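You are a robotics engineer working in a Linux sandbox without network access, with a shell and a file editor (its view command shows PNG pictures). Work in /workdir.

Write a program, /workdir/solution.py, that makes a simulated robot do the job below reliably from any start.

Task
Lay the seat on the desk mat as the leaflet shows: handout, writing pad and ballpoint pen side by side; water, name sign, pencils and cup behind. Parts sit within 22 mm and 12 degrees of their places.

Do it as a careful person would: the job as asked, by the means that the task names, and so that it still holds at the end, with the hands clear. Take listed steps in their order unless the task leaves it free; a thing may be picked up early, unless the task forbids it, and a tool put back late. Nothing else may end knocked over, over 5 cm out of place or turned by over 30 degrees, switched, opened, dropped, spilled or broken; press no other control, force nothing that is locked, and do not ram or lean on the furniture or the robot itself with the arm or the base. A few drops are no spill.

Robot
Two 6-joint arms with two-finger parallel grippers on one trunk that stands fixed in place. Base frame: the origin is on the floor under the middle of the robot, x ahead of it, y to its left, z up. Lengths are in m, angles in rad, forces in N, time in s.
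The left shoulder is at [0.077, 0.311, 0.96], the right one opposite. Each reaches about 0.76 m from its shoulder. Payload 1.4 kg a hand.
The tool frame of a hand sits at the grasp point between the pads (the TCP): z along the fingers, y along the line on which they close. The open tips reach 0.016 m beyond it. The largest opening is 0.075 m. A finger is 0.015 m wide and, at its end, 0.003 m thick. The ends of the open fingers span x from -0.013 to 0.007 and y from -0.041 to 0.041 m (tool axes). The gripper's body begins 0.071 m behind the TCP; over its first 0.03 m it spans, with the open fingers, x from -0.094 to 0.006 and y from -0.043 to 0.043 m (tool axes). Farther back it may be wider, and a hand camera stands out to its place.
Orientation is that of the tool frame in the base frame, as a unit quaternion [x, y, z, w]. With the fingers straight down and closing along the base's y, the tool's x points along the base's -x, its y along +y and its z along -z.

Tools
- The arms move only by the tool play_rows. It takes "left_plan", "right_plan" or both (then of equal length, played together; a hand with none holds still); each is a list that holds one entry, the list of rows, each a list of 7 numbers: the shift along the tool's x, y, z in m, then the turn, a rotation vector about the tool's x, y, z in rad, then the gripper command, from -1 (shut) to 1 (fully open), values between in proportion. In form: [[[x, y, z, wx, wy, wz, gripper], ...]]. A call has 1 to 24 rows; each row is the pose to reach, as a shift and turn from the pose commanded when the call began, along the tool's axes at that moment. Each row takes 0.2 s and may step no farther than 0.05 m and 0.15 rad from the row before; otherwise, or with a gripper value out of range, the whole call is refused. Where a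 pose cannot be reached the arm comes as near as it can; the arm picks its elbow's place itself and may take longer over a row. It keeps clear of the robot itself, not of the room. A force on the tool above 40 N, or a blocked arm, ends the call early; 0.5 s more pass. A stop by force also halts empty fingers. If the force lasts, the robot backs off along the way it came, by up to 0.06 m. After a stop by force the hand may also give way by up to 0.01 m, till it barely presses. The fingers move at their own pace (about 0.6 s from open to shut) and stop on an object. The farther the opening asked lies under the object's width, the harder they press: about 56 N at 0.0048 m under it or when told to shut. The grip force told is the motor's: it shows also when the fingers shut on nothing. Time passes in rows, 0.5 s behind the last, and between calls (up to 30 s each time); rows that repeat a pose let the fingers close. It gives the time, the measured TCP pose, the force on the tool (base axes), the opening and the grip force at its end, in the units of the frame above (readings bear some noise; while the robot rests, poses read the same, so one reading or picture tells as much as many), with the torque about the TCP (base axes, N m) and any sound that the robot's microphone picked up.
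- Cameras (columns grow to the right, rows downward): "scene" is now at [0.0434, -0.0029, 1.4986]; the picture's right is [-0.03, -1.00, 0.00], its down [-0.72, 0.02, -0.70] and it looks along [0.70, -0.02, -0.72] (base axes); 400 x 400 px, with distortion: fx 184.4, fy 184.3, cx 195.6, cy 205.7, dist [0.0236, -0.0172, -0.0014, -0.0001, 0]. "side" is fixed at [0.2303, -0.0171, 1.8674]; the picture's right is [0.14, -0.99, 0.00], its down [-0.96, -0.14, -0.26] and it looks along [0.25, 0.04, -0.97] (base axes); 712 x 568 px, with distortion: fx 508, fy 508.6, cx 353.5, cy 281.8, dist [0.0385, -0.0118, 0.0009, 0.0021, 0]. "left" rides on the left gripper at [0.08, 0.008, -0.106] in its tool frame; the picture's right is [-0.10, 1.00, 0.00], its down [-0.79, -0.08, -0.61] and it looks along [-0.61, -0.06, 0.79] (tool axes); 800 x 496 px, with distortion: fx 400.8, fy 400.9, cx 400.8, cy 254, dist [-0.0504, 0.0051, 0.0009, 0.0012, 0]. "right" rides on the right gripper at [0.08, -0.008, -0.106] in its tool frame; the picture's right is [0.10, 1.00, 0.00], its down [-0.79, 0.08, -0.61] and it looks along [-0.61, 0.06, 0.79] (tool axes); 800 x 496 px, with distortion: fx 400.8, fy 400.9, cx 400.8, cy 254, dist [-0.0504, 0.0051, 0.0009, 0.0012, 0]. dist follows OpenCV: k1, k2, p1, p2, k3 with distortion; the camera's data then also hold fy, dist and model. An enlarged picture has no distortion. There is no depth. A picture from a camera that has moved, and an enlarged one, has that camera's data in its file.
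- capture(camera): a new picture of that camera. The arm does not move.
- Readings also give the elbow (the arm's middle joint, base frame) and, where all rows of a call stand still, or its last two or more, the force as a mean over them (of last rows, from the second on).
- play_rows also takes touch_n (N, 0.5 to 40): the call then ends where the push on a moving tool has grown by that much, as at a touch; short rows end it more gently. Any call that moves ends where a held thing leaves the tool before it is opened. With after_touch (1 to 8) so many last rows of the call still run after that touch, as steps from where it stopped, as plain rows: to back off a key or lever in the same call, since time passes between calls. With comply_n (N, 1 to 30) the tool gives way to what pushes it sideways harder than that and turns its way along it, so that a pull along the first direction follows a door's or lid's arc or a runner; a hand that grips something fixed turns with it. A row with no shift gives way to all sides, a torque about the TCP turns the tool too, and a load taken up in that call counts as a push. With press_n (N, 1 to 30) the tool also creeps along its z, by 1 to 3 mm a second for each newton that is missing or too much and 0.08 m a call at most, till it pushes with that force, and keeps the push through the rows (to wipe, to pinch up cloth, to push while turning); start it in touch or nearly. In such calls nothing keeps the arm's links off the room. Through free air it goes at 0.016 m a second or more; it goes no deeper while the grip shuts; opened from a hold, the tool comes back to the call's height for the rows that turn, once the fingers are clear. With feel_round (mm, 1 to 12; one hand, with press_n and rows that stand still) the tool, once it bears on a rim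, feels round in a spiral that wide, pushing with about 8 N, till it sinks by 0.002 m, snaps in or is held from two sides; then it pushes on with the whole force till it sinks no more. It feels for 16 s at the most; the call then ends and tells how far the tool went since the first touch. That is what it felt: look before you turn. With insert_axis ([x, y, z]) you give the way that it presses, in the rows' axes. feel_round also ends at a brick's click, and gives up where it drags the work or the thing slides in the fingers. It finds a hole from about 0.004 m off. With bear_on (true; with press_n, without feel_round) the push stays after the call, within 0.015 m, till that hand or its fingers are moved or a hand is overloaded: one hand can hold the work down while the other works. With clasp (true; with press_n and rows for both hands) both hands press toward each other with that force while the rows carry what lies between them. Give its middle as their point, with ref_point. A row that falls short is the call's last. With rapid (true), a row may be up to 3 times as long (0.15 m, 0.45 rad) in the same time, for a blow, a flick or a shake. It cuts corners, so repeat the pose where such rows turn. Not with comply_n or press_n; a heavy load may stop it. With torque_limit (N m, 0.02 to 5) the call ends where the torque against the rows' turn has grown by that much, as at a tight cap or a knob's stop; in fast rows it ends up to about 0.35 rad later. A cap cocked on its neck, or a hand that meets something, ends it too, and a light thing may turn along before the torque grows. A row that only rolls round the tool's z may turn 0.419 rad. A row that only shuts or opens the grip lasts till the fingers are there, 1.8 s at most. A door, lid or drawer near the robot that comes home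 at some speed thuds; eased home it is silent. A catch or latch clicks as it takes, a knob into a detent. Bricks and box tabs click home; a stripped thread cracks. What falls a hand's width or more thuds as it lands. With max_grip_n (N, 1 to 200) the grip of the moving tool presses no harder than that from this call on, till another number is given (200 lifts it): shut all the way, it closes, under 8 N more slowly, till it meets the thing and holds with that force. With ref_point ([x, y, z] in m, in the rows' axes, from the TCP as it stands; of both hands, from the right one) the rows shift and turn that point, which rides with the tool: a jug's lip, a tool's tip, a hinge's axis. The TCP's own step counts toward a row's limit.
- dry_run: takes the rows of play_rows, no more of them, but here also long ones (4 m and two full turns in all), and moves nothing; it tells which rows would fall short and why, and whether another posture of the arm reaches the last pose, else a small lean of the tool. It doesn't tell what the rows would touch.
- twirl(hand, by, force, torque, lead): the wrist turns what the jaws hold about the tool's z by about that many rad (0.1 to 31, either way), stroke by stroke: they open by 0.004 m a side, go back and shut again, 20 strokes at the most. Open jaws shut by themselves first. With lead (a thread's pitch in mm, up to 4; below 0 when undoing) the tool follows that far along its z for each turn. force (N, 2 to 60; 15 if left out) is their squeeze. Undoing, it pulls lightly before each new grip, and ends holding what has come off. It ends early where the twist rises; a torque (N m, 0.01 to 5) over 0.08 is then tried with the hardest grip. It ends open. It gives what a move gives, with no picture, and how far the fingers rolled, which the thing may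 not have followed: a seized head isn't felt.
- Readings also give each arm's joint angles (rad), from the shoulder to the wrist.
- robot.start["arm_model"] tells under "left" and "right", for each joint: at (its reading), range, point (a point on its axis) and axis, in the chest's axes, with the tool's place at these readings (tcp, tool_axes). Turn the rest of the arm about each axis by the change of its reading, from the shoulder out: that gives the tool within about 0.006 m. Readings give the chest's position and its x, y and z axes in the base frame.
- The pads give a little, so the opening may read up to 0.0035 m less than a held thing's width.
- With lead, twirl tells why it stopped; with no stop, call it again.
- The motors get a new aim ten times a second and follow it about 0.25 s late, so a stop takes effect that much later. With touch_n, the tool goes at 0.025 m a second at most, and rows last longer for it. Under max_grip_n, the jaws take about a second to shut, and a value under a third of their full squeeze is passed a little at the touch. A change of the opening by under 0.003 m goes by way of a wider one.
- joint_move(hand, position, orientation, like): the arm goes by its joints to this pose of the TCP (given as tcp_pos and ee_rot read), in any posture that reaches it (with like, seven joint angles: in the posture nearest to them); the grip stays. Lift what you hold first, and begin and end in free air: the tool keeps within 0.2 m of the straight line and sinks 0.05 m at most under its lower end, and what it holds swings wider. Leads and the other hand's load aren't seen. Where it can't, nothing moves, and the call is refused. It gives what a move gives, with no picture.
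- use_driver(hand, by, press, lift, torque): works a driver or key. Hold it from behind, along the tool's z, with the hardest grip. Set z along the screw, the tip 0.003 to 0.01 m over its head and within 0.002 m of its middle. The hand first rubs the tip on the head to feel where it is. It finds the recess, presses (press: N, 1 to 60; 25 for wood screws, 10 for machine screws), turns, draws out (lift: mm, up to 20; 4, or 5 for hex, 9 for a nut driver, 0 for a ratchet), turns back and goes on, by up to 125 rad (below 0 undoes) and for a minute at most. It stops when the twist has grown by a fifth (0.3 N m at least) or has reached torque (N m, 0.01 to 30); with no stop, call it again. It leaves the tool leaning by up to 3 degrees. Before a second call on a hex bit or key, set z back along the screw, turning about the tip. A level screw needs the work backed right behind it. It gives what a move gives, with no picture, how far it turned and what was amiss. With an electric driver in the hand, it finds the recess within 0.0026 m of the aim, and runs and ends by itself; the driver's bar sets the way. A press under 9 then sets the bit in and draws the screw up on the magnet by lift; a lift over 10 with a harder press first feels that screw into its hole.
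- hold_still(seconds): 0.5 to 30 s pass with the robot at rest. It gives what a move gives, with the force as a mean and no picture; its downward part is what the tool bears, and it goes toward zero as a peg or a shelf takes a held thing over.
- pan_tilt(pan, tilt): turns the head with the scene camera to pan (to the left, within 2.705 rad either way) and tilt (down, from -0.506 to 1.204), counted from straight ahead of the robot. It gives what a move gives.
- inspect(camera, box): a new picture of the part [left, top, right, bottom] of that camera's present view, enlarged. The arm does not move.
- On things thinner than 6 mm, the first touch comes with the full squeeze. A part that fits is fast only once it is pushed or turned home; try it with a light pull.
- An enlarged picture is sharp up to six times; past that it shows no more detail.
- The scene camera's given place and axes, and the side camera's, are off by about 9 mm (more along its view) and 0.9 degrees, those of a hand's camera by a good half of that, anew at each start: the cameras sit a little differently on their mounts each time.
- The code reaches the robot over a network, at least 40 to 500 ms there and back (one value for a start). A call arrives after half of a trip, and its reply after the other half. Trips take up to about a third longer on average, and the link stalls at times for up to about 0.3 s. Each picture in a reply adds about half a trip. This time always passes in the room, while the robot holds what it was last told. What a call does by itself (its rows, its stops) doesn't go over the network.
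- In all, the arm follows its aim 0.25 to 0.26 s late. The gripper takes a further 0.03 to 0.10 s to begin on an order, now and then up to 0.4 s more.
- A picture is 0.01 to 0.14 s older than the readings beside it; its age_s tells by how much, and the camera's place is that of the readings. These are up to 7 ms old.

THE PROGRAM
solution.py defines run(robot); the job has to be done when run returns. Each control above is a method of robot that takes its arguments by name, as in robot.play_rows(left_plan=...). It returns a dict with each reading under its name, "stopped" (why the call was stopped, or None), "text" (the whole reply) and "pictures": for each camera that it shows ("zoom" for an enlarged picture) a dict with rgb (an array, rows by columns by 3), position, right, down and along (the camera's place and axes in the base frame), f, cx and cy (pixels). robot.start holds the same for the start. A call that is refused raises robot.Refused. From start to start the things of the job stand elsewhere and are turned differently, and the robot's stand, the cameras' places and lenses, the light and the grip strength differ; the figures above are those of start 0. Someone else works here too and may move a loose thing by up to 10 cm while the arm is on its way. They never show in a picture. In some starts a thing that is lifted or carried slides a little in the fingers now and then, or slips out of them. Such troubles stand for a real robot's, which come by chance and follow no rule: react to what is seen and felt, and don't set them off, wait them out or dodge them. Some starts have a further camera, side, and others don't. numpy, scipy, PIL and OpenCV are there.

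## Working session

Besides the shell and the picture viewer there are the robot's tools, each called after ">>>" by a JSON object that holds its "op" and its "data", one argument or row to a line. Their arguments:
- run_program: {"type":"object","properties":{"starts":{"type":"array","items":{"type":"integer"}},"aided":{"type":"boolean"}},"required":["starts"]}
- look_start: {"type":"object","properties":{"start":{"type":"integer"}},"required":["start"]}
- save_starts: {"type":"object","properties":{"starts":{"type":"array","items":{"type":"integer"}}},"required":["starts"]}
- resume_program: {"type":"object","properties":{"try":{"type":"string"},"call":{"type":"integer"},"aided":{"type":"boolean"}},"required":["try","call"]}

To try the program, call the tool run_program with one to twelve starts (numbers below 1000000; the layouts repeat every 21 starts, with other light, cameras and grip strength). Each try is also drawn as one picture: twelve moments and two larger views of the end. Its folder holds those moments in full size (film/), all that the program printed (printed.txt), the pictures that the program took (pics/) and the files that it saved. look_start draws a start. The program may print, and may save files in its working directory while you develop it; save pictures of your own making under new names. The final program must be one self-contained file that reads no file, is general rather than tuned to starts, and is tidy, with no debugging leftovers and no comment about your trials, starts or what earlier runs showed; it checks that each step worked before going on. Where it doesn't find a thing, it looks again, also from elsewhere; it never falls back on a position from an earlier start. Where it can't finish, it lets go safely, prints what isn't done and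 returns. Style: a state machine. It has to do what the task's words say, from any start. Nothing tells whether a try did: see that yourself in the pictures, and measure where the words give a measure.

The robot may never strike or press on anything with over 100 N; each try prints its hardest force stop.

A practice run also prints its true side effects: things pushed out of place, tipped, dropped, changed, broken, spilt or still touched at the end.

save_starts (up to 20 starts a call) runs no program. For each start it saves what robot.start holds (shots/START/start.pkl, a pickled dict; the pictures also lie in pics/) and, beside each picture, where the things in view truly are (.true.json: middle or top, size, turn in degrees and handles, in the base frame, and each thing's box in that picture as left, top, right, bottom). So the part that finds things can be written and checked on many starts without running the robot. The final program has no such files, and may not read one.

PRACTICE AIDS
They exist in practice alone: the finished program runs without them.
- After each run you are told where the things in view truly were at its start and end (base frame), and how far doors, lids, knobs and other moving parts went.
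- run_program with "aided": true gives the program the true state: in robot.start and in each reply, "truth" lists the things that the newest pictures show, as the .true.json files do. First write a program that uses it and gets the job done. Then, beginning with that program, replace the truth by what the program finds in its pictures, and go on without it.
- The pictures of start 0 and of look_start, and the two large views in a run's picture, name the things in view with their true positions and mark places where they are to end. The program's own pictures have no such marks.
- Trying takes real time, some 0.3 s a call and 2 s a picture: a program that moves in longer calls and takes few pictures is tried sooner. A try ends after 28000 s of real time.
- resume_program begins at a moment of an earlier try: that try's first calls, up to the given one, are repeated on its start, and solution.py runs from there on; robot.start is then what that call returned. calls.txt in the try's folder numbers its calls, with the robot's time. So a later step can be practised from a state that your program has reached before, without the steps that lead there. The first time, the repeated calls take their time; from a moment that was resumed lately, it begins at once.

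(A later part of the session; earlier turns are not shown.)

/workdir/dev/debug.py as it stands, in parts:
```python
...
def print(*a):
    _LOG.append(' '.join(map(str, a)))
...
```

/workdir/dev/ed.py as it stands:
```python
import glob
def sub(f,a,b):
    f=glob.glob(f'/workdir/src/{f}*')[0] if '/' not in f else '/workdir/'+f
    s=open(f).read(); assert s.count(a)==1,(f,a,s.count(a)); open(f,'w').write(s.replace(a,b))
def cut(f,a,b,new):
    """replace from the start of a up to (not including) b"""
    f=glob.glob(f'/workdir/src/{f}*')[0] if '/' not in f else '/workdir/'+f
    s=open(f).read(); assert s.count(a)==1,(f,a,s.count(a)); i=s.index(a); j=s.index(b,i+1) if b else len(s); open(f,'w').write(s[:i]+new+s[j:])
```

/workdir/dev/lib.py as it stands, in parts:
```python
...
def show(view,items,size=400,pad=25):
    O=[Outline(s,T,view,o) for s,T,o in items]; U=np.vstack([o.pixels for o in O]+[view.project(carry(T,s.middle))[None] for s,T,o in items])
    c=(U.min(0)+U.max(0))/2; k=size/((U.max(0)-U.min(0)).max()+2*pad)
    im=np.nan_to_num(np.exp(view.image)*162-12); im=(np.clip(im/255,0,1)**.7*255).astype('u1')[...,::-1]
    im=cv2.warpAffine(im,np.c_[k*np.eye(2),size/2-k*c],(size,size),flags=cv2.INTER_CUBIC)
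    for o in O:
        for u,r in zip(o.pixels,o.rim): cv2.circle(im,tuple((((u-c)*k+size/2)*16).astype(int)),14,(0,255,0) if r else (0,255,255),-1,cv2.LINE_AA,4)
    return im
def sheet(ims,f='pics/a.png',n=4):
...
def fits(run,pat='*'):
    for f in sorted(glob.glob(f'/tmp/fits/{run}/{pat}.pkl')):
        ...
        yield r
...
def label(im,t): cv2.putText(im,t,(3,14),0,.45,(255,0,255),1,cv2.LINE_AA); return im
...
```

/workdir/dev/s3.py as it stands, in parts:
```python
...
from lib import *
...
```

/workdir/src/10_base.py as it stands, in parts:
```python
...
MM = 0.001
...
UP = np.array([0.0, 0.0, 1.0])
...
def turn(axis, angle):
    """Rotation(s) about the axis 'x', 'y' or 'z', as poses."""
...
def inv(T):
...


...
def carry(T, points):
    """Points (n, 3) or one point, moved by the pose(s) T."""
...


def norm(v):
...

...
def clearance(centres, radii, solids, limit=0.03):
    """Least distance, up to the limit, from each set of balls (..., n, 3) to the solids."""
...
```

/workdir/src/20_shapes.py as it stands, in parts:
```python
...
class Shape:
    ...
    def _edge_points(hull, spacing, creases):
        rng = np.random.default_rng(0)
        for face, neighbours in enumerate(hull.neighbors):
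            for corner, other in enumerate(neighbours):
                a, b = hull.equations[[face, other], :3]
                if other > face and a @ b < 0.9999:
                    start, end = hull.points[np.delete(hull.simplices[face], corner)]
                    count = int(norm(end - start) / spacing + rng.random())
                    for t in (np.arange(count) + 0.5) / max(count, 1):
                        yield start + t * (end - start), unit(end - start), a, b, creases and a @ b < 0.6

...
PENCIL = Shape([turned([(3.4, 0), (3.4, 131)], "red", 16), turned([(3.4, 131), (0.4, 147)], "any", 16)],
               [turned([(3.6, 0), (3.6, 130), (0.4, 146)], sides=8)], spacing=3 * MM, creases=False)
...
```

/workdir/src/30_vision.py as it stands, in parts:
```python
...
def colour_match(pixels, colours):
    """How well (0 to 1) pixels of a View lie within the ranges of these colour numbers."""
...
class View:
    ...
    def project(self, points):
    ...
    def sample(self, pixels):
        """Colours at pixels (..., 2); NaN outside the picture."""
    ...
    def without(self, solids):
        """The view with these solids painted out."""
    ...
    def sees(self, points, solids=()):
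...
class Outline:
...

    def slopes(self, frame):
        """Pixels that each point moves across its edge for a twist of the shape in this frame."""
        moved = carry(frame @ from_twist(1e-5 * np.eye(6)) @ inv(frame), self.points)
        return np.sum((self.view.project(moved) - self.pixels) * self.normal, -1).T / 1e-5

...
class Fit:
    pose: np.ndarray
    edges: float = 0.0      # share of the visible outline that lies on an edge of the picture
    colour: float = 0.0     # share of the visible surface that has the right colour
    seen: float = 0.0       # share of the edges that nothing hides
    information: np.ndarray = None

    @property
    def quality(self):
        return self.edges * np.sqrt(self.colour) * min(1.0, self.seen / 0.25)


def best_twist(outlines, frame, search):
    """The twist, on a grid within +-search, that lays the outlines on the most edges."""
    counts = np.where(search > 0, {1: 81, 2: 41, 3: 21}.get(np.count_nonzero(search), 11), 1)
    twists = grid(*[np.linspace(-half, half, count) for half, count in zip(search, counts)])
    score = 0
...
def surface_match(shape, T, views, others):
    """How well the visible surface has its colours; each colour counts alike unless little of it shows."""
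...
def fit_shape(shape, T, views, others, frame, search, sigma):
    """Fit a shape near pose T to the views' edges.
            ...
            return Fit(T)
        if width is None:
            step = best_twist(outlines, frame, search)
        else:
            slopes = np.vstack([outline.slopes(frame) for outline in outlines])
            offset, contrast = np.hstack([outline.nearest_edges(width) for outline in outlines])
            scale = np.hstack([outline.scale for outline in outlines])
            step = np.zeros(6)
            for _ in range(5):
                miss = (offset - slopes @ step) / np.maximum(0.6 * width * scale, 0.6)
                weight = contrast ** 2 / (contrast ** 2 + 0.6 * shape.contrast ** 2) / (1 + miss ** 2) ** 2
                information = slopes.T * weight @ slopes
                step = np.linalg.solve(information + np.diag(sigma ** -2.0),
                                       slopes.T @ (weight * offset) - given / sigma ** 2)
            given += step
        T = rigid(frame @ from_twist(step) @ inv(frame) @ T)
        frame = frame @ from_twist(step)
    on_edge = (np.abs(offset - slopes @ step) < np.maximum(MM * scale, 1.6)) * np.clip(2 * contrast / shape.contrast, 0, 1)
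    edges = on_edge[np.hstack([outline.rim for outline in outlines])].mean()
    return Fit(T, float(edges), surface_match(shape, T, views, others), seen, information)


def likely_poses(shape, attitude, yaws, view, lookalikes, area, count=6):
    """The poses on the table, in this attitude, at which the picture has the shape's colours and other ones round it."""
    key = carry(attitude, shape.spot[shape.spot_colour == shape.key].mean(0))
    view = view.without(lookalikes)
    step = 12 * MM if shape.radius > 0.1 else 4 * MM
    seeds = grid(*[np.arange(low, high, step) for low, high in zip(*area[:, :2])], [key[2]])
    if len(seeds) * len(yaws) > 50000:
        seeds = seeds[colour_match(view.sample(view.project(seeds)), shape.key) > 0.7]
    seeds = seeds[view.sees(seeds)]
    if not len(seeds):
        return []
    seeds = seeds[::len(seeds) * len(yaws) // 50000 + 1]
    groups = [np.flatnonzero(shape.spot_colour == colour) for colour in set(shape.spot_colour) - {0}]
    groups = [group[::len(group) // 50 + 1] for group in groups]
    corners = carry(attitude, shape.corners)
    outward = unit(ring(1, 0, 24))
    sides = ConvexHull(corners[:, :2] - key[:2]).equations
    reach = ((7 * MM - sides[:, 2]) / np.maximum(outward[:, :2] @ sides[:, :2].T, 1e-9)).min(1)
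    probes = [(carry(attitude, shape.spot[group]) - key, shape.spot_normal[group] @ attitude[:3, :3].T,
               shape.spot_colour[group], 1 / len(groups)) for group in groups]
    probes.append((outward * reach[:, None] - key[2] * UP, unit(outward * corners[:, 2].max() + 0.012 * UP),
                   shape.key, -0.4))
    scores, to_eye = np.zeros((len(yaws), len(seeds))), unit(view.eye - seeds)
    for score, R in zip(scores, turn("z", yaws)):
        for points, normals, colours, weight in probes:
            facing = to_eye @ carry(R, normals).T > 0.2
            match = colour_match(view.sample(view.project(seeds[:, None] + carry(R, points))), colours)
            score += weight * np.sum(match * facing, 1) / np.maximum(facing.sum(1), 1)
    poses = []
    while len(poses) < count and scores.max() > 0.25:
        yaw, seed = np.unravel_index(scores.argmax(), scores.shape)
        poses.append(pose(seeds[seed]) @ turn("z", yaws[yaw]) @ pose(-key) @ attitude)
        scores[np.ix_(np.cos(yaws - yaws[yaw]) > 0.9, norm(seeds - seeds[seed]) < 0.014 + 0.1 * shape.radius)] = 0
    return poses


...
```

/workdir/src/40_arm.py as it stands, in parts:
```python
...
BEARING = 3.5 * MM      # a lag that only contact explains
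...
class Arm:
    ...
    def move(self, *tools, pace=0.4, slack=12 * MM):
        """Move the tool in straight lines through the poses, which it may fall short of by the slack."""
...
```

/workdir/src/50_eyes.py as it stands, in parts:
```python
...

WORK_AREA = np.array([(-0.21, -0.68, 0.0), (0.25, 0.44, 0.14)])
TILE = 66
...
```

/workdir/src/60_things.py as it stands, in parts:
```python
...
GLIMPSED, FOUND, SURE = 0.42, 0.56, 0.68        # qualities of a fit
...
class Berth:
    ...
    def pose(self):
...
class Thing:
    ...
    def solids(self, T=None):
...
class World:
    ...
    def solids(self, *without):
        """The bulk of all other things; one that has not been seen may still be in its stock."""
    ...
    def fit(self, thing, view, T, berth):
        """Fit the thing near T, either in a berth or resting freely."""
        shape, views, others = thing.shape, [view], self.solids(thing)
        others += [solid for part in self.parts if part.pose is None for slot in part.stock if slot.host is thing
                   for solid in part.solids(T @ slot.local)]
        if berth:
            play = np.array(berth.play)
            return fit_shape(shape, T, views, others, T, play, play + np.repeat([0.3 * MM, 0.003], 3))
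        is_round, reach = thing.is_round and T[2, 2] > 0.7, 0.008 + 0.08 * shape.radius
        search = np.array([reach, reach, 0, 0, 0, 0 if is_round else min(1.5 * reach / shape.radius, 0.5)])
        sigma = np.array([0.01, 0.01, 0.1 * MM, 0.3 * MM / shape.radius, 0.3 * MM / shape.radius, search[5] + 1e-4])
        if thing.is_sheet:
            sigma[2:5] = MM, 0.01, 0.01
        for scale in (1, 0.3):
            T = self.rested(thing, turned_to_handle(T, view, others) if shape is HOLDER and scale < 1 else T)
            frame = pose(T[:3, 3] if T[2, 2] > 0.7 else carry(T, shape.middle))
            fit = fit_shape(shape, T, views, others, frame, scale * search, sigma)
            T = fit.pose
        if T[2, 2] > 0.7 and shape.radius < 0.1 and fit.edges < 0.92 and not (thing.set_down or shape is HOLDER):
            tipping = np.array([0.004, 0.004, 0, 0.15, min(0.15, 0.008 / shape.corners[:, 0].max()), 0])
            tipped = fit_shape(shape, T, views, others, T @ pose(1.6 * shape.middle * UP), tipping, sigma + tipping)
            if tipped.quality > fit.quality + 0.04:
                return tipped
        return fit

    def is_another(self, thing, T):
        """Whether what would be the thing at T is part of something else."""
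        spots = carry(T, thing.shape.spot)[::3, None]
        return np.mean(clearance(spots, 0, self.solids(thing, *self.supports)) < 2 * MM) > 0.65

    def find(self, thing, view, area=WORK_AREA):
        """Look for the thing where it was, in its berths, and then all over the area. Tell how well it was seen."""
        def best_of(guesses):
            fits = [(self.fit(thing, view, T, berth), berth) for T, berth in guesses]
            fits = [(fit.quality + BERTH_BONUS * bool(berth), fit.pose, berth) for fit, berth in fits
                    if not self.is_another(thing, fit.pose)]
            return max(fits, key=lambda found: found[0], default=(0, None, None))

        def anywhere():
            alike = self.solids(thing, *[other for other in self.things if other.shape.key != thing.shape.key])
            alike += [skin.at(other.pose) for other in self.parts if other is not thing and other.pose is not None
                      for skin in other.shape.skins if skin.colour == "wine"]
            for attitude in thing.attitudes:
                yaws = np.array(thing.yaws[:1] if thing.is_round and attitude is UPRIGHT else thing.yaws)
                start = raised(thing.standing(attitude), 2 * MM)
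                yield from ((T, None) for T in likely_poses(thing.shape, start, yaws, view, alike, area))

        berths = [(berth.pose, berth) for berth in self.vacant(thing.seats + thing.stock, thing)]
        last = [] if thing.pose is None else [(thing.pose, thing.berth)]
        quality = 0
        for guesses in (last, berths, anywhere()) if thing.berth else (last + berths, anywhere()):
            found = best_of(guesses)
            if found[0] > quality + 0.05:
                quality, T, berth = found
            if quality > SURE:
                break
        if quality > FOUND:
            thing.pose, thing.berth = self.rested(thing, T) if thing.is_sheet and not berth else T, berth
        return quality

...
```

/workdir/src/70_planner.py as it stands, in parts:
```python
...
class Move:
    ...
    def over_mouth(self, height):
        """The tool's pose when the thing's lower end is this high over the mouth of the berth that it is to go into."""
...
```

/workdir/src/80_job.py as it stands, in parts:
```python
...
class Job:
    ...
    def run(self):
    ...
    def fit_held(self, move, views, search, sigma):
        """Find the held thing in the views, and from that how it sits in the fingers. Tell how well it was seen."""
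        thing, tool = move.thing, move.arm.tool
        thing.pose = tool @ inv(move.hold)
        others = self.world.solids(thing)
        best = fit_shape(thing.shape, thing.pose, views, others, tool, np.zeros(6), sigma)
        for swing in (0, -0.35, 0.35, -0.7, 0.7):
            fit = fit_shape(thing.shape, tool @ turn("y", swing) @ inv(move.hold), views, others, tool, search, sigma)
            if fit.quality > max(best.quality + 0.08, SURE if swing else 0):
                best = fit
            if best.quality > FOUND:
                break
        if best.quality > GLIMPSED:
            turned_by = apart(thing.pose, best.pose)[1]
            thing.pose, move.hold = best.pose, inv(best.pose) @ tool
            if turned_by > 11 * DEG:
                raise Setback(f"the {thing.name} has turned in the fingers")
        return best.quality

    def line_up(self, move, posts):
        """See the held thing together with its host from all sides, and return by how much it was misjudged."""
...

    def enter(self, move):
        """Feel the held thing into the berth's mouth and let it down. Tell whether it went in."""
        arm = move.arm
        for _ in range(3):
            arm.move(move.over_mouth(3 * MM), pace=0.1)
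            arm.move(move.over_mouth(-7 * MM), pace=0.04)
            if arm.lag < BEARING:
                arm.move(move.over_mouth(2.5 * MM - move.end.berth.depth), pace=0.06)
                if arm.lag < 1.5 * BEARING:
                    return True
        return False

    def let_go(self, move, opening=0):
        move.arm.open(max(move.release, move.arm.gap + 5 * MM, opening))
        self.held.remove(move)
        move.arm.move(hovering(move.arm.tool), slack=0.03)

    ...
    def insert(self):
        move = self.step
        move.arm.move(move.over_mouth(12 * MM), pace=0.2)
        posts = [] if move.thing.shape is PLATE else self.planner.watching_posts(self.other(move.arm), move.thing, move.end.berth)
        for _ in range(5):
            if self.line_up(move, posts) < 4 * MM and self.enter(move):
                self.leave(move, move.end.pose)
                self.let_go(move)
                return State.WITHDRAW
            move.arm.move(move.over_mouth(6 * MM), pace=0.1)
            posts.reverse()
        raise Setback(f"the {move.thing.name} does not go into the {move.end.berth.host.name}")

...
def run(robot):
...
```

View /workdir/pics/b.png

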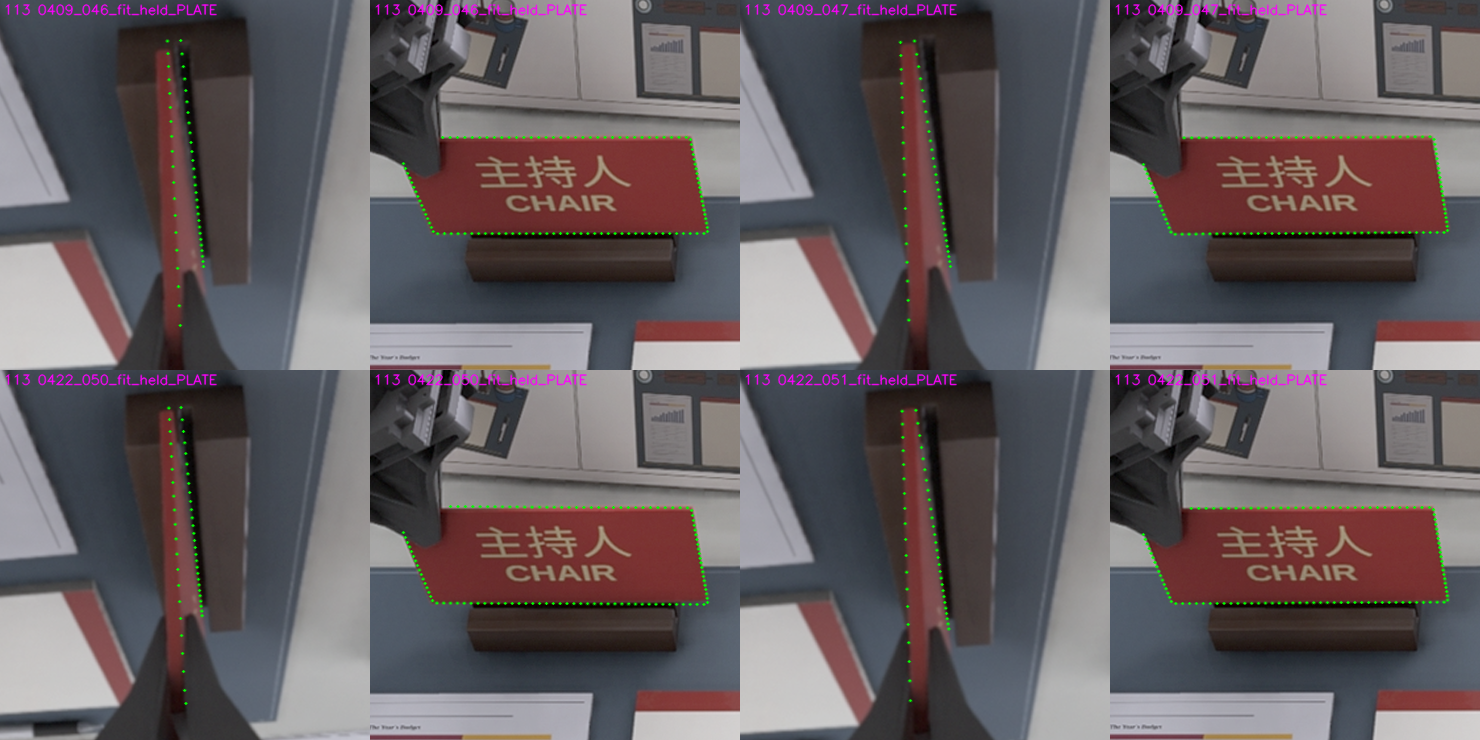

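View /workdir/pics/a.png

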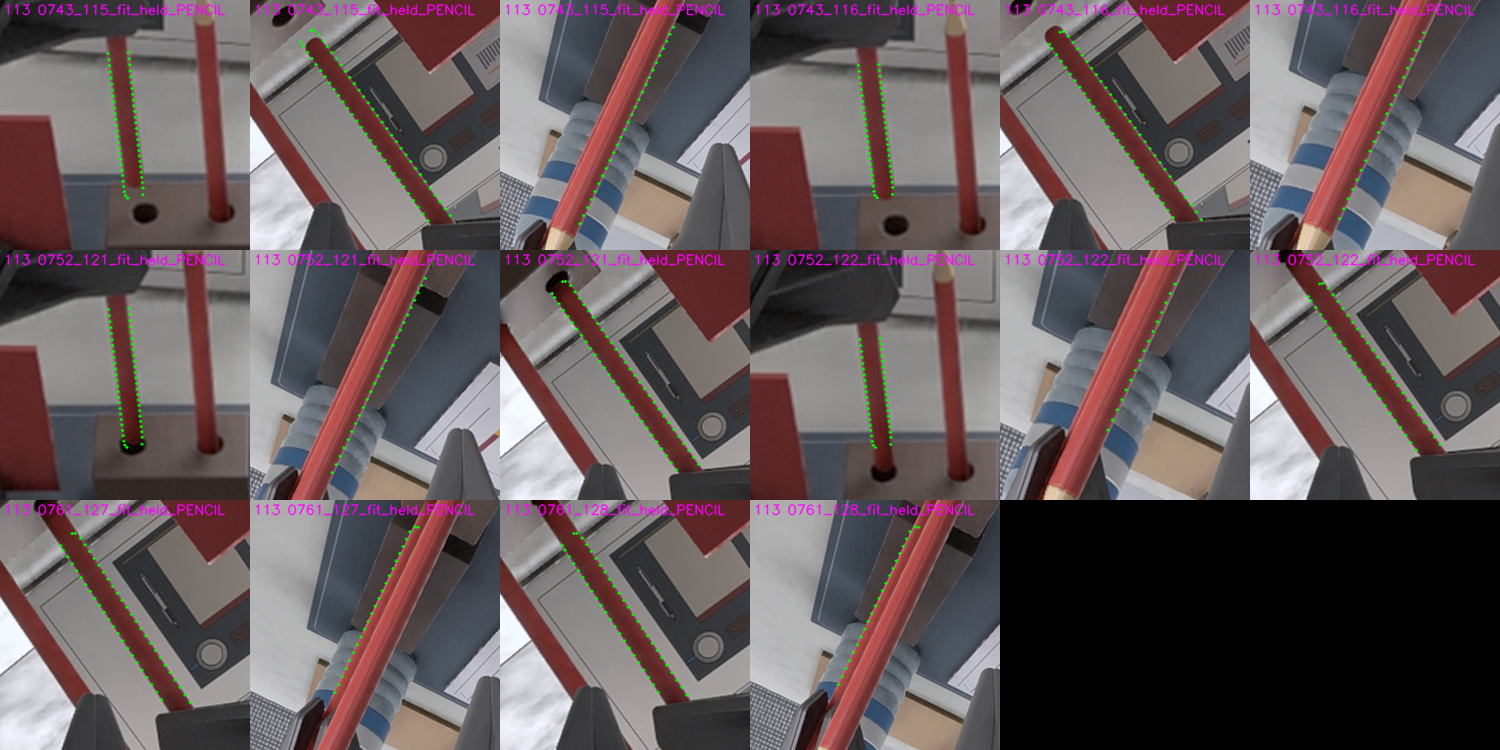

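```bash
cd /workdir && python - <<'E'
import sys; sys.path.insert(0,'dev')
from ed import *
sub('30','''    information: np.ndarray = None
''','''    spill: float = 0.0      # share of the visible outline beyond which the thing's colour goes on
    information: np.ndarray = None
''')
sub('30','''        return self.edges * np.sqrt(self.colour) * min(1.0, self.seen / 0.25)
''','''        return self.edges * np.sqrt(self.colour) * min(1.0, self.seen / 0.25)

    @property
    def merit(self):
        """Tells the better of two fits that lie close together."""
        return self.quality - 0.6 * self.spill
''')
sub('30','''    def slopes(self, frame):''','''    def spill(self):
        return colour_match(self.view.sample(self.pixels + 3 * self.normal), self.colour)[self.colour > 0]

    def slopes(self, frame):''')
sub('30','''    return Fit(T, float(edges), surface_match(shape, T, views, others), seen, information)''','''    spill = np.hstack([0, *(outline.spill() for outline in outlines)]).mean()
    return Fit(T, float(edges), surface_match(shape, T, views, others), seen, spill, information)''')
sub('20','''                    count = int(norm(end - start) / spacing + rng.random())
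''','''                    is_rod_end = a @ b < 0.6 and norm(start) + norm(end) < 8 * MM
                    count = 2 if is_rod_end else int(norm(end - start) / spacing + rng.random())
''')
E
cat > dev/q3.py <<'E'
"""in-hand fits, local against searched: q3.py SHAPE"""
from lib import *
name=sys.argv[1]; ims=[]; n=0; S=int(os.environ.get('S',185))
for r in fits('01[5-9]*','*fit_held_'+name):
    if not np.any(r.search) or len(r.views)<2: continue
    a=fit_shape(r.shape,r.T,r.views,r.others,r.frame,np.zeros(6),r.sigma); b=fit_shape(r.shape,r.T,r.views,r.others,r.frame,r.search,r.sigma); n+=1
    d=(inv(a.pose)@b.pose)[:3,3]*1e3
    if (norm(d)>2.5 if name!='PLATE' else abs(d[1])>1):
        print(len(ims)//2,r.run[9:],r.name[:4],d.round(1),*['| e%.2f c%.2f sp%.2f m%.2f'%(f.edges,f.colour,f.spill,f.merit) for f in (a,b)],'%+.2f'%(b.merit-a.merit))
        v=r.views[0] if name=='PLATE' else max(r.views,key=lambda v:v.sees(a.pose[None,:3,3],r.others)[0]*v.focal[0]/norm(v.eye-a.pose[:3,3]))
        for f in (a,b):
            sh=copy.copy(r.shape)
            if name=='PENCIL':
                k=sh.edge[:,2]<.025; sh.middle=np.zeros(3)
                for x in ("edge","tangent","face_a","face_b","sharp","edge_colour"): setattr(sh,x,getattr(sh,x)[k])
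            ims.append(label(show(v,[(sh,f.pose,r.others)],S,25 if name=='PENCIL' else 3),str(len(ims)//2)))
print(n); sheet(ims[:40],n=8)
E
python dev/q3.py PENCIL; cp pics/a.png pics/b.png; python dev/q3.py PLATE
```

```text
0 63 0522 [ 4.3 -5.7 -2.8] | e0.69 c0.56 sp0.29 m0.35 | e0.77 c0.77 sp0.31 m0.49 +0.14
1 63 0531 [ 2.2 -2.9 -2.1] | e0.78 c0.73 sp0.28 m0.50 | e0.83 c0.83 sp0.29 m0.58 +0.08
2 63 0605 [-0.1 -0.2  8. ] | e0.75 c0.77 sp0.00 m0.66 | e0.95 c0.89 sp0.00 m0.90 +0.24
3 64 0455 [ 0.3  0.  -7.9] | e0.90 c0.87 sp0.16 m0.75 | e0.99 c0.87 sp0.00 m0.92 +0.18
4 65 0405 [-4.8 -6.9 -4.4] | e0.60 c0.52 sp0.15 m0.35 | e0.93 c0.81 sp0.00 m0.84 +0.49
5 65 0449 [-7.6  7.1  4.5] | e0.43 c0.05 sp0.41 m-0.15 | e0.93 c0.81 sp0.15 m0.74 +0.89
6 65 0485 [ 5.8 -4.1  7. ] | e0.45 c0.05 sp0.39 m-0.13 | e0.84 c0.61 sp0.15 m0.57 +0.70
7 65 0494 [0.2 2.  2.9] | e0.72 c0.54 sp0.17 m0.43 | e0.77 c0.54 sp0.13 m0.49 +0.06
8 65 0509 [-0.1  0.4  3.6] | e0.78 c0.54 sp0.13 m0.49 | e0.83 c0.53 sp0.14 m0.52 +0.03
9 65 0575 [ 1.7 -3.5  5.2] | e0.53 c0.42 sp0.25 m0.19 | e0.87 c0.89 sp0.18 m0.72 +0.53
10 65 0584 [ 0.2  0.  -3.6] | e0.90 c0.92 sp0.16 m0.77 | e0.89 c0.90 sp0.15 m0.75 -0.02
11 65 0599 [-2.5 -4.1 -5.7] | e0.76 c0.60 sp0.24 m0.45 | e0.76 c0.84 sp0.25 m0.55 +0.10
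12 65 0614 [0.  0.  5.6] | e0.90 c0.81 sp0.16 m0.71 | e0.91 c0.79 sp0.18 m0.70 -0.01
13 65 0629 [ 3.3 -2.9 -2.4] | e0.56 c0.61 sp0.26 m0.28 | e0.67 c0.73 sp0.33 m0.37 +0.09
14 65 0659 [-5.2 -4.8 -1.1] | e0.55 c0.47 sp0.35 m0.17 | e0.78 c0.83 sp0.24 m0.56 +0.39
15 65 0713 [-0.   0.  -2.6] | e0.91 c0.92 sp0.13 m0.80 | e0.91 c0.91 sp0.12 m0.80 +0.00
16 65 0749 [-16.4  23.2  -0.9] | e0.22 c0.06 sp0.02 m0.04 | e0.49 c0.50 sp0.34 m0.14 +0.10
17 65 0749 [-21.5  21.9   5.4] | e0.11 c0.06 sp0.00 m0.03 | e0.20 c0.25 sp0.14 m0.02 -0.01
18 65 0749 [ 2.4 -0.4  1. ] | e0.38 c0.32 sp0.34 m0.01 | e0.51 c0.56 sp0.34 m0.18 +0.16
19 65 0749 [ 16.1 -10.8   0.7] | e0.14 c0.10 sp0.07 m0.00 | e0.30 c0.31 sp0.25 m0.02 +0.01
20 65 0778 [-10.6  19.    0.3] | e0.13 c0.05 sp0.01 m0.02 | e0.31 c0.32 sp0.17 m0.07 +0.05
21 65 0778 [-24.3  20.6   4.5] | e0.16 c0.05 sp0.00 m0.04 | e0.18 c0.21 sp0.12 m0.01 -0.03
22 65 0778 [-7.  12.8 -5.5] | e0.34 c0.21 sp0.12 m0.09 | e0.56 c0.43 sp0.31 m0.18 +0.10
23 65 0778 [-0.8  2.1 -9.3] | e0.15 c0.06 sp0.00 m0.04 | e0.25 c0.05 sp0.00 m0.06 +0.02
24 65 0778 [ 9.6 -3.2  5.1] | e0.26 c0.22 sp0.20 m0.00 | e0.41 c0.29 sp0.26 m0.07 +0.06
25 65 0807 [-13.   21.4   1.7] | e0.10 c0.05 sp0.00 m0.02 | e0.25 c0.23 sp0.13 m0.04 +0.01
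26 65 0807 [-25.6  18.7   6.2] | e0.10 c0.05 sp0.00 m0.02 | e0.20 c0.13 sp0.08 m0.03 +0.00
27 65 0807 [-8.5 12.2 -6.1] | e0.25 c0.16 sp0.06 m0.07 | e0.44 c0.39 sp0.27 m0.11 +0.04
28 65 0807 [ 18.9 -13.4   5.7] | e0.15 c0.05 sp0.00 m0.03 | e0.22 c0.05 sp0.00 m0.05 +0.02
29 65 0807 [ 8.2 -4.2  5.6] | e0.23 c0.15 sp0.11 m0.02 | e0.41 c0.32 sp0.22 m0.10 +0.07
30 65 0836 [-13.2  23.9   0.3] | e0.18 c0.05 sp0.00 m0.04 | e0.31 c0.19 sp0.26 m-0.02 -0.06
31 65 0836 [-17.7  23.6   5.7] | e0.13 c0.05 sp0.00 m0.03 | e0.28 c0.10 sp0.08 m0.04 +0.01
32 65 0836 [1.6 6.6 1.6] | e0.42 c0.17 sp0.14 m0.09 | e0.38 c0.31 sp0.21 m0.09 -0.00
33 65 0836 [-1.7 -5.8 10.2] | e0.21 c0.05 sp0.00 m0.05 | e0.29 c0.05 sp0.00 m0.07 +0.02
34 65 0836 [11.  -6.1 -1.7] | e0.27 c0.19 sp0.14 m0.03 | e0.42 c0.33 sp0.25 m0.09 +0.05
35 65 0866 [-14.9  19.8   5.6] | e0.10 c0.05 sp0.00 m0.02 | e0.35 c0.22 sp0.14 m0.08 +0.06
36 65 0866 [-26.   19.4   7.1] | e0.10 c0.05 sp0.00 m0.02 | e0.26 c0.13 sp0.08 m0.04 +0.02
37 65 0866 [-6.6 14.4  3.8] | e0.37 c0.18 sp0.06 m0.12 | e0.48 c0.34 sp0.24 m0.14 +0.02
38 65 0866 [  5.  -11.   11.5] | e0.18 c0.05 sp0.00 m0.04 | e0.29 c0.05 sp0.00 m0.07 +0.03
39 65 0866 [ 7.6 -3.5  7. ] | e0.30 c0.20 sp0.16 m0.04 | e0.44 c0.32 sp0.24 m0.10 +0.06
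40 66 0485 [ 1.4 -7.9  0.9] | e0.58 c0.31 sp0.24 m0.17 | e0.95 c0.77 sp0.02 m0.82 +0.65
41 66 0494 [ 0.1 -0.  -2.7] | e0.94 c0.66 sp0.03 m0.74 | e0.97 c0.66 sp0.01 m0.79 +0.05
42 66 0533 [ 0.  -0.  -2.7] | e0.90 c0.91 sp0.26 m0.70 | e0.99 c0.87 sp0.15 m0.84 +0.14
43 68 0432 [-3.4 -6.8 -7. ] | e0.43 c0.29 sp0.08 m0.18 | e0.50 c0.58 sp0.00 m0.38 +0.20
44 68 0432 [ 0.  20.3 14.3] | e0.37 c0.28 sp0.12 m0.12 | e0.60 c0.52 sp0.08 m0.38 +0.26
45 68 0432 [  3.5 -32.    4.2] | e0.22 c0.05 sp0.04 m0.03 | e0.44 c0.46 sp0.07 m0.25 +0.23
46 68 0432 [ 2.4 29.2  9.4] | e0.31 c0.12 sp0.05 m0.08 | e0.42 c0.33 sp0.11 m0.17 +0.10
47 68 0432 [  2.9 -31.1   1.8] | e0.23 c0.09 sp0.02 m0.05 | e0.27 c0.17 sp0.10 m0.05 -0.00
48 68 0460 [-0.5  0.3 -9.2] | e0.60 c0.49 sp0.00 m0.42 | e0.63 c0.52 sp0.00 m0.45 +0.03
49 68 0460 [-4.3 19.1  4.6] | e0.18 c0.17 sp0.08 m0.03 | e0.57 c0.46 sp0.14 m0.31 +0.28
50 68 0460 [  4.2 -23.   -4.3] | e0.24 c0.12 sp0.09 m0.03 | e0.51 c0.23 sp0.08 m0.19 +0.17
51 68 0460 [ 5.5 -4.3  1.6] | e0.30 c0.11 sp0.02 m0.09 | e0.34 c0.13 sp0.02 m0.11 +0.03
52 68 0460 [  4.9 -28.9   5.2] | e0.28 c0.09 sp0.01 m0.07 | e0.28 c0.20 sp0.13 m0.05 -0.02
53 68 0488 [-0.   0.  -2.8] | e0.55 c0.51 sp0.00 m0.39 | e0.61 c0.49 sp0.00 m0.43 +0.04
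54 68 0488 [-5.8 19.9  4.4] | e0.23 c0.17 sp0.09 m0.04 | e0.68 c0.44 sp0.11 m0.39 +0.35
55 68 0488 [  3.9 -23.8  12.7] | e0.28 c0.12 sp0.09 m0.04 | e0.45 c0.42 sp0.10 m0.23 +0.19
56 68 0488 [2.5 3.5 8. ] | e0.34 c0.13 sp0.02 m0.11 | e0.38 c0.08 sp0.02 m0.09 -0.02
57 68 0488 [  4.5 -30.   -3.4] | e0.27 c0.07 sp0.03 m0.05 | e0.27 c0.26 sp0.15 m0.04 -0.01
58 68 0516 [-0.1 -0.1 -2.8] | e0.57 c0.57 sp0.00 m0.43 | e0.58 c0.54 sp0.00 m0.43 -0.01
59 68 0516 [ 2.2 30.5 14.1] | e0.31 c0.14 sp0.05 m0.08 | e0.62 c0.58 sp0.00 m0.48 +0.39
60 68 0516 [  2.  -24.1   6.1] | e0.26 c0.11 sp0.09 m0.03 | e0.45 c0.33 sp0.09 m0.20 +0.17
61 68 0516 [ 1.1 -9.  -1.1] | e0.35 c0.09 sp0.02 m0.10 | e0.36 c0.07 sp0.01 m0.09 -0.00
62 68 0516 [  3.4 -30.6  12.8] | e0.25 c0.08 sp0.02 m0.06 | e0.29 c0.15 sp0.09 m0.06 -0.00
63 68 0544 [-3.5 21.1  7.4] | e0.25 c0.19 sp0.04 m0.08 | e0.41 c0.48 sp0.14 m0.20 +0.12
64 68 0544 [  3.5 -24.1   9. ] | e0.26 c0.09 sp0.09 m0.03 | e0.36 c0.44 sp0.10 m0.18 +0.16
65 68 0544 [  7.5 -32.   13.2] | e0.21 c0.07 sp0.02 m0.04 | e0.28 c0.17 sp0.11 m0.04 +0.00
66 68 0572 [-0.1  0.4 -5.8] | e0.56 c0.54 sp0.00 m0.41 | e0.57 c0.52 sp0.00 m0.41 +0.00
67 68 0572 [-3.  22.1  6.3] | e0.26 c0.14 sp0.05 m0.07 | e0.51 c0.46 sp0.09 m0.29 +0.22
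68 68 0572 [  2.4 -26.2  -4.2] | e0.28 c0.13 sp0.10 m0.04 | e0.49 c0.36 sp0.07 m0.25 +0.21
69 68 0572 [ 0.3 -0.9  2.4] | e0.34 c0.09 sp0.02 m0.09 | e0.35 c0.14 sp0.02 m0.12 +0.03
70 68 0572 [  0.2 -32.    8.8] | e0.27 c0.08 sp0.03 m0.06 | e0.26 c0.14 sp0.08 m0.05 -0.01
71 68 0600 [-3.9 19.9 12.5] | e0.23 c0.14 sp0.08 m0.04 | e0.55 c0.47 sp0.13 m0.30 +0.26
72 68 0600 [  3.  -22.4  -2.7] | e0.29 c0.13 sp0.12 m0.03 | e0.42 c0.24 sp0.07 m0.16 +0.13
73 68 0600 [  1.9 -30.5   6.7] | e0.31 c0.08 sp0.03 m0.07 | e0.27 c0.15 sp0.11 m0.04 -0.03
74 68 0628 [-2.2 21.9 10.9] | e0.23 c0.14 sp0.07 m0.05 | e0.56 c0.48 sp0.11 m0.32 +0.27
75 68 0628 [  4.7 -21.4  -1.4] | e0.22 c0.09 sp0.08 m0.02 | e0.47 c0.20 sp0.05 m0.18 +0.16
76 68 0628 [-0.8 33.5 -0.8] | e0.30 c0.12 sp0.02 m0.09 | e0.22 c0.22 sp0.07 m0.06 -0.03
77 68 0628 [  4.1 -32.2   7.7] | e0.23 c0.07 sp0.01 m0.05 | e0.22 c0.14 sp0.08 m0.04 -0.01
78 68 0656 [ 0.1 -0.1 -8.7] | e0.55 c0.48 sp0.00 m0.38 | e0.55 c0.56 sp0.00 m0.41 +0.03
79 68 0656 [-1.9 25.3 11.3] | e0.23 c0.14 sp0.07 m0.05 | e0.47 c0.49 sp0.09 m0.28 +0.23
80 68 0656 [  4.8 -25.7  -6. ] | e0.27 c0.12 sp0.09 m0.04 | e0.46 c0.30 sp0.08 m0.20 +0.17
81 68 0656 [-1.7 -1.6 -2.5] | e0.33 c0.08 sp0.02 m0.08 | e0.30 c0.08 sp0.02 m0.08 -0.01
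82 68 0656 [  5.5 -32.2  -1.5] | e0.26 c0.07 sp0.02 m0.06 | e0.28 c0.28 sp0.11 m0.08 +0.02
83 69 1001 [0.  0.  6.7] | e0.76 c0.71 sp0.00 m0.64 | e0.95 c0.91 sp0.00 m0.91 +0.27
84 100 0488 [ 2.1 -5.2  4.3] | e0.35 c0.27 sp0.40 m-0.06 | e0.93 c0.85 sp0.08 m0.81 +0.87
85 100 0497 [ 0.  -0.  -3.3] | e0.95 c0.78 sp0.06 m0.80 | e0.93 c0.74 sp0.02 m0.78 -0.01
86 100 0512 [-0.   0.   2.7] | e0.94 c0.83 sp0.04 m0.83 | e0.94 c0.83 sp0.10 m0.80 -0.04
87 102 0433 [-0.1 -1.2  4.7] | e0.72 c0.72 sp0.00 m0.61 | e0.99 c0.85 sp0.00 m0.91 +0.30
88 96 0437 [ 4.1 -3.   1.2] | e0.68 c0.78 sp0.27 m0.44 | e1.00 c0.91 sp0.19 m0.84 +0.40
89 96 0485 [-0.5  0.5  6.1] | e0.90 c0.79 sp0.28 m0.63 | e1.00 c0.90 sp0.25 m0.80 +0.17
90 96 0509 [ 0.6 -0.7 11.7] | e0.96 c0.67 sp0.03 m0.77 | e0.91 c0.76 sp0.15 m0.70 -0.06
91 96 0518 [-2.6  1.7  0.2] | e0.96 c0.80 sp0.02 m0.85 | e0.97 c0.81 sp0.11 m0.80 -0.05
92 98 0534 [-3.3 -4.4  4.5] | e0.64 c0.52 sp0.17 m0.36 | e0.98 c0.80 sp0.02 m0.86 +0.51
93 106 0766 [-0.2  0.   3.1] | e0.82 c0.85 sp0.00 m0.75 | e0.91 c0.89 sp0.00 m0.85 +0.10
94 108 0735 [ 0.2 -4.7  5. ] | e0.55 c0.49 sp0.25 m0.23 | e0.98 c0.70 sp0.00 m0.81 +0.58
95 113 0743 [ 1.  -0.3  6. ] | e0.91 c0.79 sp0.00 m0.81 | e0.92 c0.88 sp0.00 m0.86 +0.05
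96 113 0752 [ 1.1 -0.4  3.6] | e0.97 c0.80 sp0.00 m0.87 | e0.96 c0.89 sp0.04 m0.88 +0.01
97 113 0825 [-3.7 22.4  1.2] | e0.53 c0.26 sp0.17 m0.17 | e0.94 c0.90 sp0.18 m0.78 +0.62
98 113 0869 [-1.  16.5 -6.3] | e0.44 c0.33 sp0.23 m0.11 | e0.93 c0.94 sp0.15 m0.81 +0.70
99 113 0878 [-3.8 11.7 -4.8] | e0.38 c0.19 sp0.29 m-0.01 | e0.92 c0.94 sp0.16 m0.80 +0.81
100 113 0887 [-3.8  9.  -6.5] | e0.48 c0.29 sp0.39 m0.03 | e0.93 c0.93 sp0.16 m0.80 +0.77
101 113 0896 [-3.2  6.8 -5.5] | e0.65 c0.23 sp0.44 m0.05 | e0.85 c0.84 sp0.14 m0.70 +0.65
102 114 0684 [ 0.  -0.1  4.6] | e0.79 c0.74 sp0.00 m0.68 | e0.90 c0.80 sp0.00 m0.81 +0.13
103 114 0721 [-4.4  2.7  3.5] | e0.87 c0.89 sp0.19 m0.71 | e0.98 c0.89 sp0.14 m0.84 +0.13
104 115 0830 [ 0.  -0.  -5.2] | e0.92 c0.88 sp0.18 m0.75 | e0.97 c0.80 sp0.08 m0.82 +0.07
144
0 69 0736 [ 6.1 -4.2 -9. ] | e0.77 c0.80 sp0.41 m0.44 | e0.88 c0.85 sp0.09 m0.76 +0.31
1 113 0396 [-0.1  2.6 -0.3] | e0.80 c0.86 sp0.11 m0.68 | e0.85 c0.85 sp0.03 m0.77 +0.09
2 113 0435 [-0.3  1.4 -1.6] | e0.89 c0.86 sp0.12 m0.75 | e0.81 c0.83 sp0.11 m0.67 -0.08
32
```

View /workdir/pics/b.png

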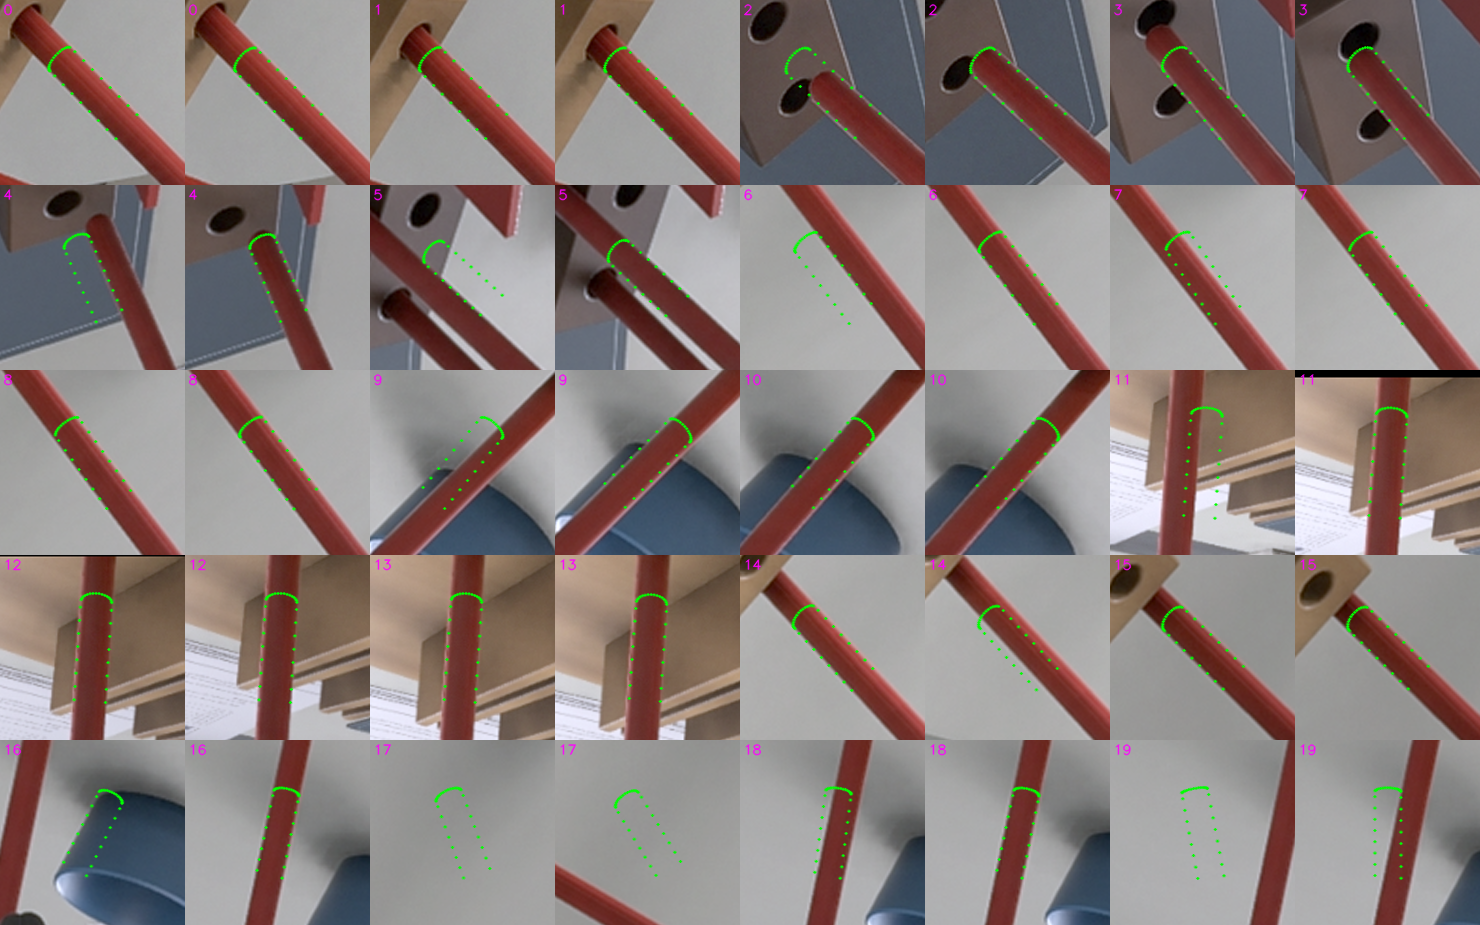

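```bash
cd /workdir && python - <<'E'
import sys; sys.path.insert(0,'dev')
from ed import *
sub('30','''def likely_poses(''','''def fit_in_hand(shape, T, views, others, tool, search, sigma):
    """Fit a held shape. It may have slid or swung between the fingers, but it takes a clearly better fit to say so."""
    best = fit_shape(shape, T, views, others, tool, np.zeros(6), sigma)
    for swing in (0, -0.35, 0.35, -0.7, 0.7):
        fit = fit_shape(shape, tool @ turn("y", swing) @ inv(tool) @ T, views, others, tool, search, sigma)
        if fit.merit > best.merit + 0.07 and (fit.quality > SURE or not swing):
            best = fit
        if best.quality > FOUND:
            break
    if shape is PENCIL:     # only its end tells where it is along its length
        for slid in best.pose @ pose(np.outer([0, -0.01, 0.01, -0.02, -0.03], UP)):
            fit = fit_shape(shape, slid, views, others, slid, (0, 0, 0.006, 0, 0, 0), sigma)
            if fit.merit > best.merit + 0.04:
                best = fit
    return best


def likely_poses(''')
cut('80','''        others = self.world.solids(thing)
        best = fit_shape(thing.shape, thing.pose''','''        if best.quality > GLIMPSED:''','''        best = fit_in_hand(thing.shape, thing.pose, views, self.world.solids(thing), tool, search, sigma)
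''')
cut('80','    def enter(self, move):','    def let_go(','''    def enter(self, move, across):
        """Feel the held thing into the berth's mouth, also a little to either side, and tell whether it went in."""
        arm = move.arm
        for aside in pose(np.outer([0, 2 * MM, -2 * MM], across)):
            arm.move(aside @ move.over_mouth(3 * MM), pace=0.1)
            if arm.lag > 1.5 * BEARING:
                break
            arm.move(aside @ move.over_mouth(-7 * MM), pace=0.04)
            if arm.lag < BEARING:
                arm.move(aside @ move.over_mouth(2.5 * MM - move.end.berth.depth), pace=0.06)
                if arm.lag < 1.5 * BEARING:
                    return True
            arm.move(aside @ move.over_mouth(3 * MM), pace=0.1)
        return False

''')
sub('80','''        for _ in range(5):
            if self.line_up(move, posts) < 4 * MM and self.enter(move):''','''        for axis in (1, 1, 0, 1, 0):
            if self.line_up(move, posts) < 4 * MM and self.enter(move, move.end.berth.pose[:3, axis]):''')
sub('80','''            move.arm.move(move.over_mouth(6 * MM), pace=0.1)
''','''            move.arm.move(move.over_mouth(6 * MM + max(move.arm.lag, 0)), pace=0.1)
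''')
# supports: longer reach; things lie on the table; edges count in the coarse search
sub('60','''        is_round, reach = thing.is_round and T[2, 2] > 0.7, 0.008 + 0.08 * shape.radius
''','''        is_round = thing.is_round and abs(T[2, 2]) > 0.7
        reach = 0.008 + (0.2 if thing in self.supports else 0.08) * shape.radius
''')
cut('60','    def is_another(self, thing, T):','    def find(','''    def is_mirage(self, thing, T):
        """Whether what would be the thing at T is part of something else, or of the room beside the table."""
        spots = carry(T, thing.shape.spot)[::3, None]
        is_another = np.mean(clearance(spots, 0, self.solids(thing, *self.supports)) < 2 * MM) > 0.65
        middle = carry(T, thing.shape.middle)
        return is_another or middle[0] < WORK_AREA[0, 0] or middle[1] > WORK_AREA[1, 1]

''')
sub('60','if not self.is_another(thing, fit.pose)]','if not self.is_mirage(thing, fit.pose)]')
sub('50','(-0.21, -0.68, 0.0), (0.25, 0.44, 0.14)','(-0.205, -0.68, 0.0), (0.25, 0.422, 0.14)')
sub('30','''    view = view.without(lookalikes)
    step =''','''    view, busy = view.without(lookalikes), copy.copy(view)
    busy.image = cv2.morphologyEx(cv2.blur(np.nan_to_num(busy.image), (3, 3)), cv2.MORPH_GRADIENT, np.ones((7, 7), np.uint8))
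    step =''')
sub('30','''            score += weight * np.sum(match * facing, 1) / np.maximum(facing.sum(1), 1)
''','''            score += weight * np.sum(match * facing, 1) / np.maximum(facing.sum(1), 1)
        changes = np.nan_to_num(busy.sample(view.project(seeds[:, None] + carry(R, edges)))).max(-1)
        score += 0.3 * np.clip(changes / shape.contrast - 0.4, 0, 1).mean(1)
''')
sub('30','''    corners = carry(attitude, shape.corners)
    outward''','''    corners, edges = carry(attitude, shape.corners), carry(attitude, shape.edge[::len(shape.edge) // 40 + 1]) - key
    outward''')
sub('30','scores.max() > 0.25','scores.max() > 0.38')
sub('30','''at which the picture has the shape's colours and other ones round it."""''','''at which the picture has the shape's edges and colours, and others round it."""''')
E
cat > dev/q4.py <<'E'
"""redo chosen in-hand pencil fits: q4.py RUN/call"""
from lib import *
ims=[]
for a in sys.argv[1:]:
    run,c=a.split('/'); r=[r for r in fits('*'+run,c+'*fit_held_PENCIL') if np.any(r.search)][0]; t=time.time()
    f=fit_in_hand(r.shape,r.T,r.views,r.others,r.frame,r.search,r.sigma); print(a,((inv(r.T)@f.pose)[:3,3]*1e3).round(),'q%.2f sp%.2f %.1fs'%(f.quality,f.spill,time.time()-t))
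    v=max(r.views,key=lambda v:v.sees(f.pose[None,:3,3],r.others)[0]*v.focal[0]/norm(v.eye-f.pose[:3,3])); sh=copy.copy(r.shape); k=sh.edge[:,2]<.025; sh.middle=np.zeros(3)
    for x in ("edge","tangent","face_a","face_b","sharp","edge_colour"): setattr(sh,x,getattr(sh,x)[k])
    ims.append(label(show(v,[(sh,f.pose,r.others)],125,25),a))
sheet(ims,n=12)
E
python dev/q4.py 63/0522 65/0449 65/0485 65/0575 65/0659 96/0437 96/0485 96/0509 100/0497 113/0743 113/0752 113/0825; S=120 N=4 python dev/s3.py 106/0308/2 108/0226/2 >/dev/null; cp pics/a.png pics/b.png; python dev/q4.py 63/0522 65/0449 65/0485 65/0575 65/0659 96/0437 96/0485 96/0509 100/0497 113/0743 113/0752 113/0825 > /dev/null; python - <<'E'
import cv2,numpy as np
a,b=cv2.imread('pics/a.png'),cv2.imread('pics/b.png'); cv2.imwrite('pics/a.png',np.vstack([a,np.pad(b,((0,0),(0,a.shape[1]-b.shape[1]),(0,0)))]))
E
```

```text
63/0522 [  4.  -4. -16.] q0.72 sp0.21 0.3s
65/0449 [ -9.   9. -20.] q0.91 sp0.07 0.3s
65/0485 [  7.  -1. -27.] q0.91 sp0.04 0.4s
65/0575 [  4.  -9. -26.] q0.95 sp0.04 0.4s
65/0659 [ -4.  -7. -15.] q0.94 sp0.01 0.4s
96/0437 [ 1. -4.  5.] q0.95 sp0.19 0.4s
96/0485 [-2.  0.  6.] q0.95 sp0.25 0.3s
96/0509 [  3.  -3. -20.] q0.83 sp0.00 0.4s
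100/0497 [ 1. -1. -7.] q0.85 sp0.00 0.4s
113/0743 [0. 2. 8.] q0.92 sp0.06 0.4s
113/0752 [ -1.  -0. -30.] q0.92 sp0.00 0.4s
113/0825 [ -5.  25. -14.] q0.95 sp0.01 0.3s
```

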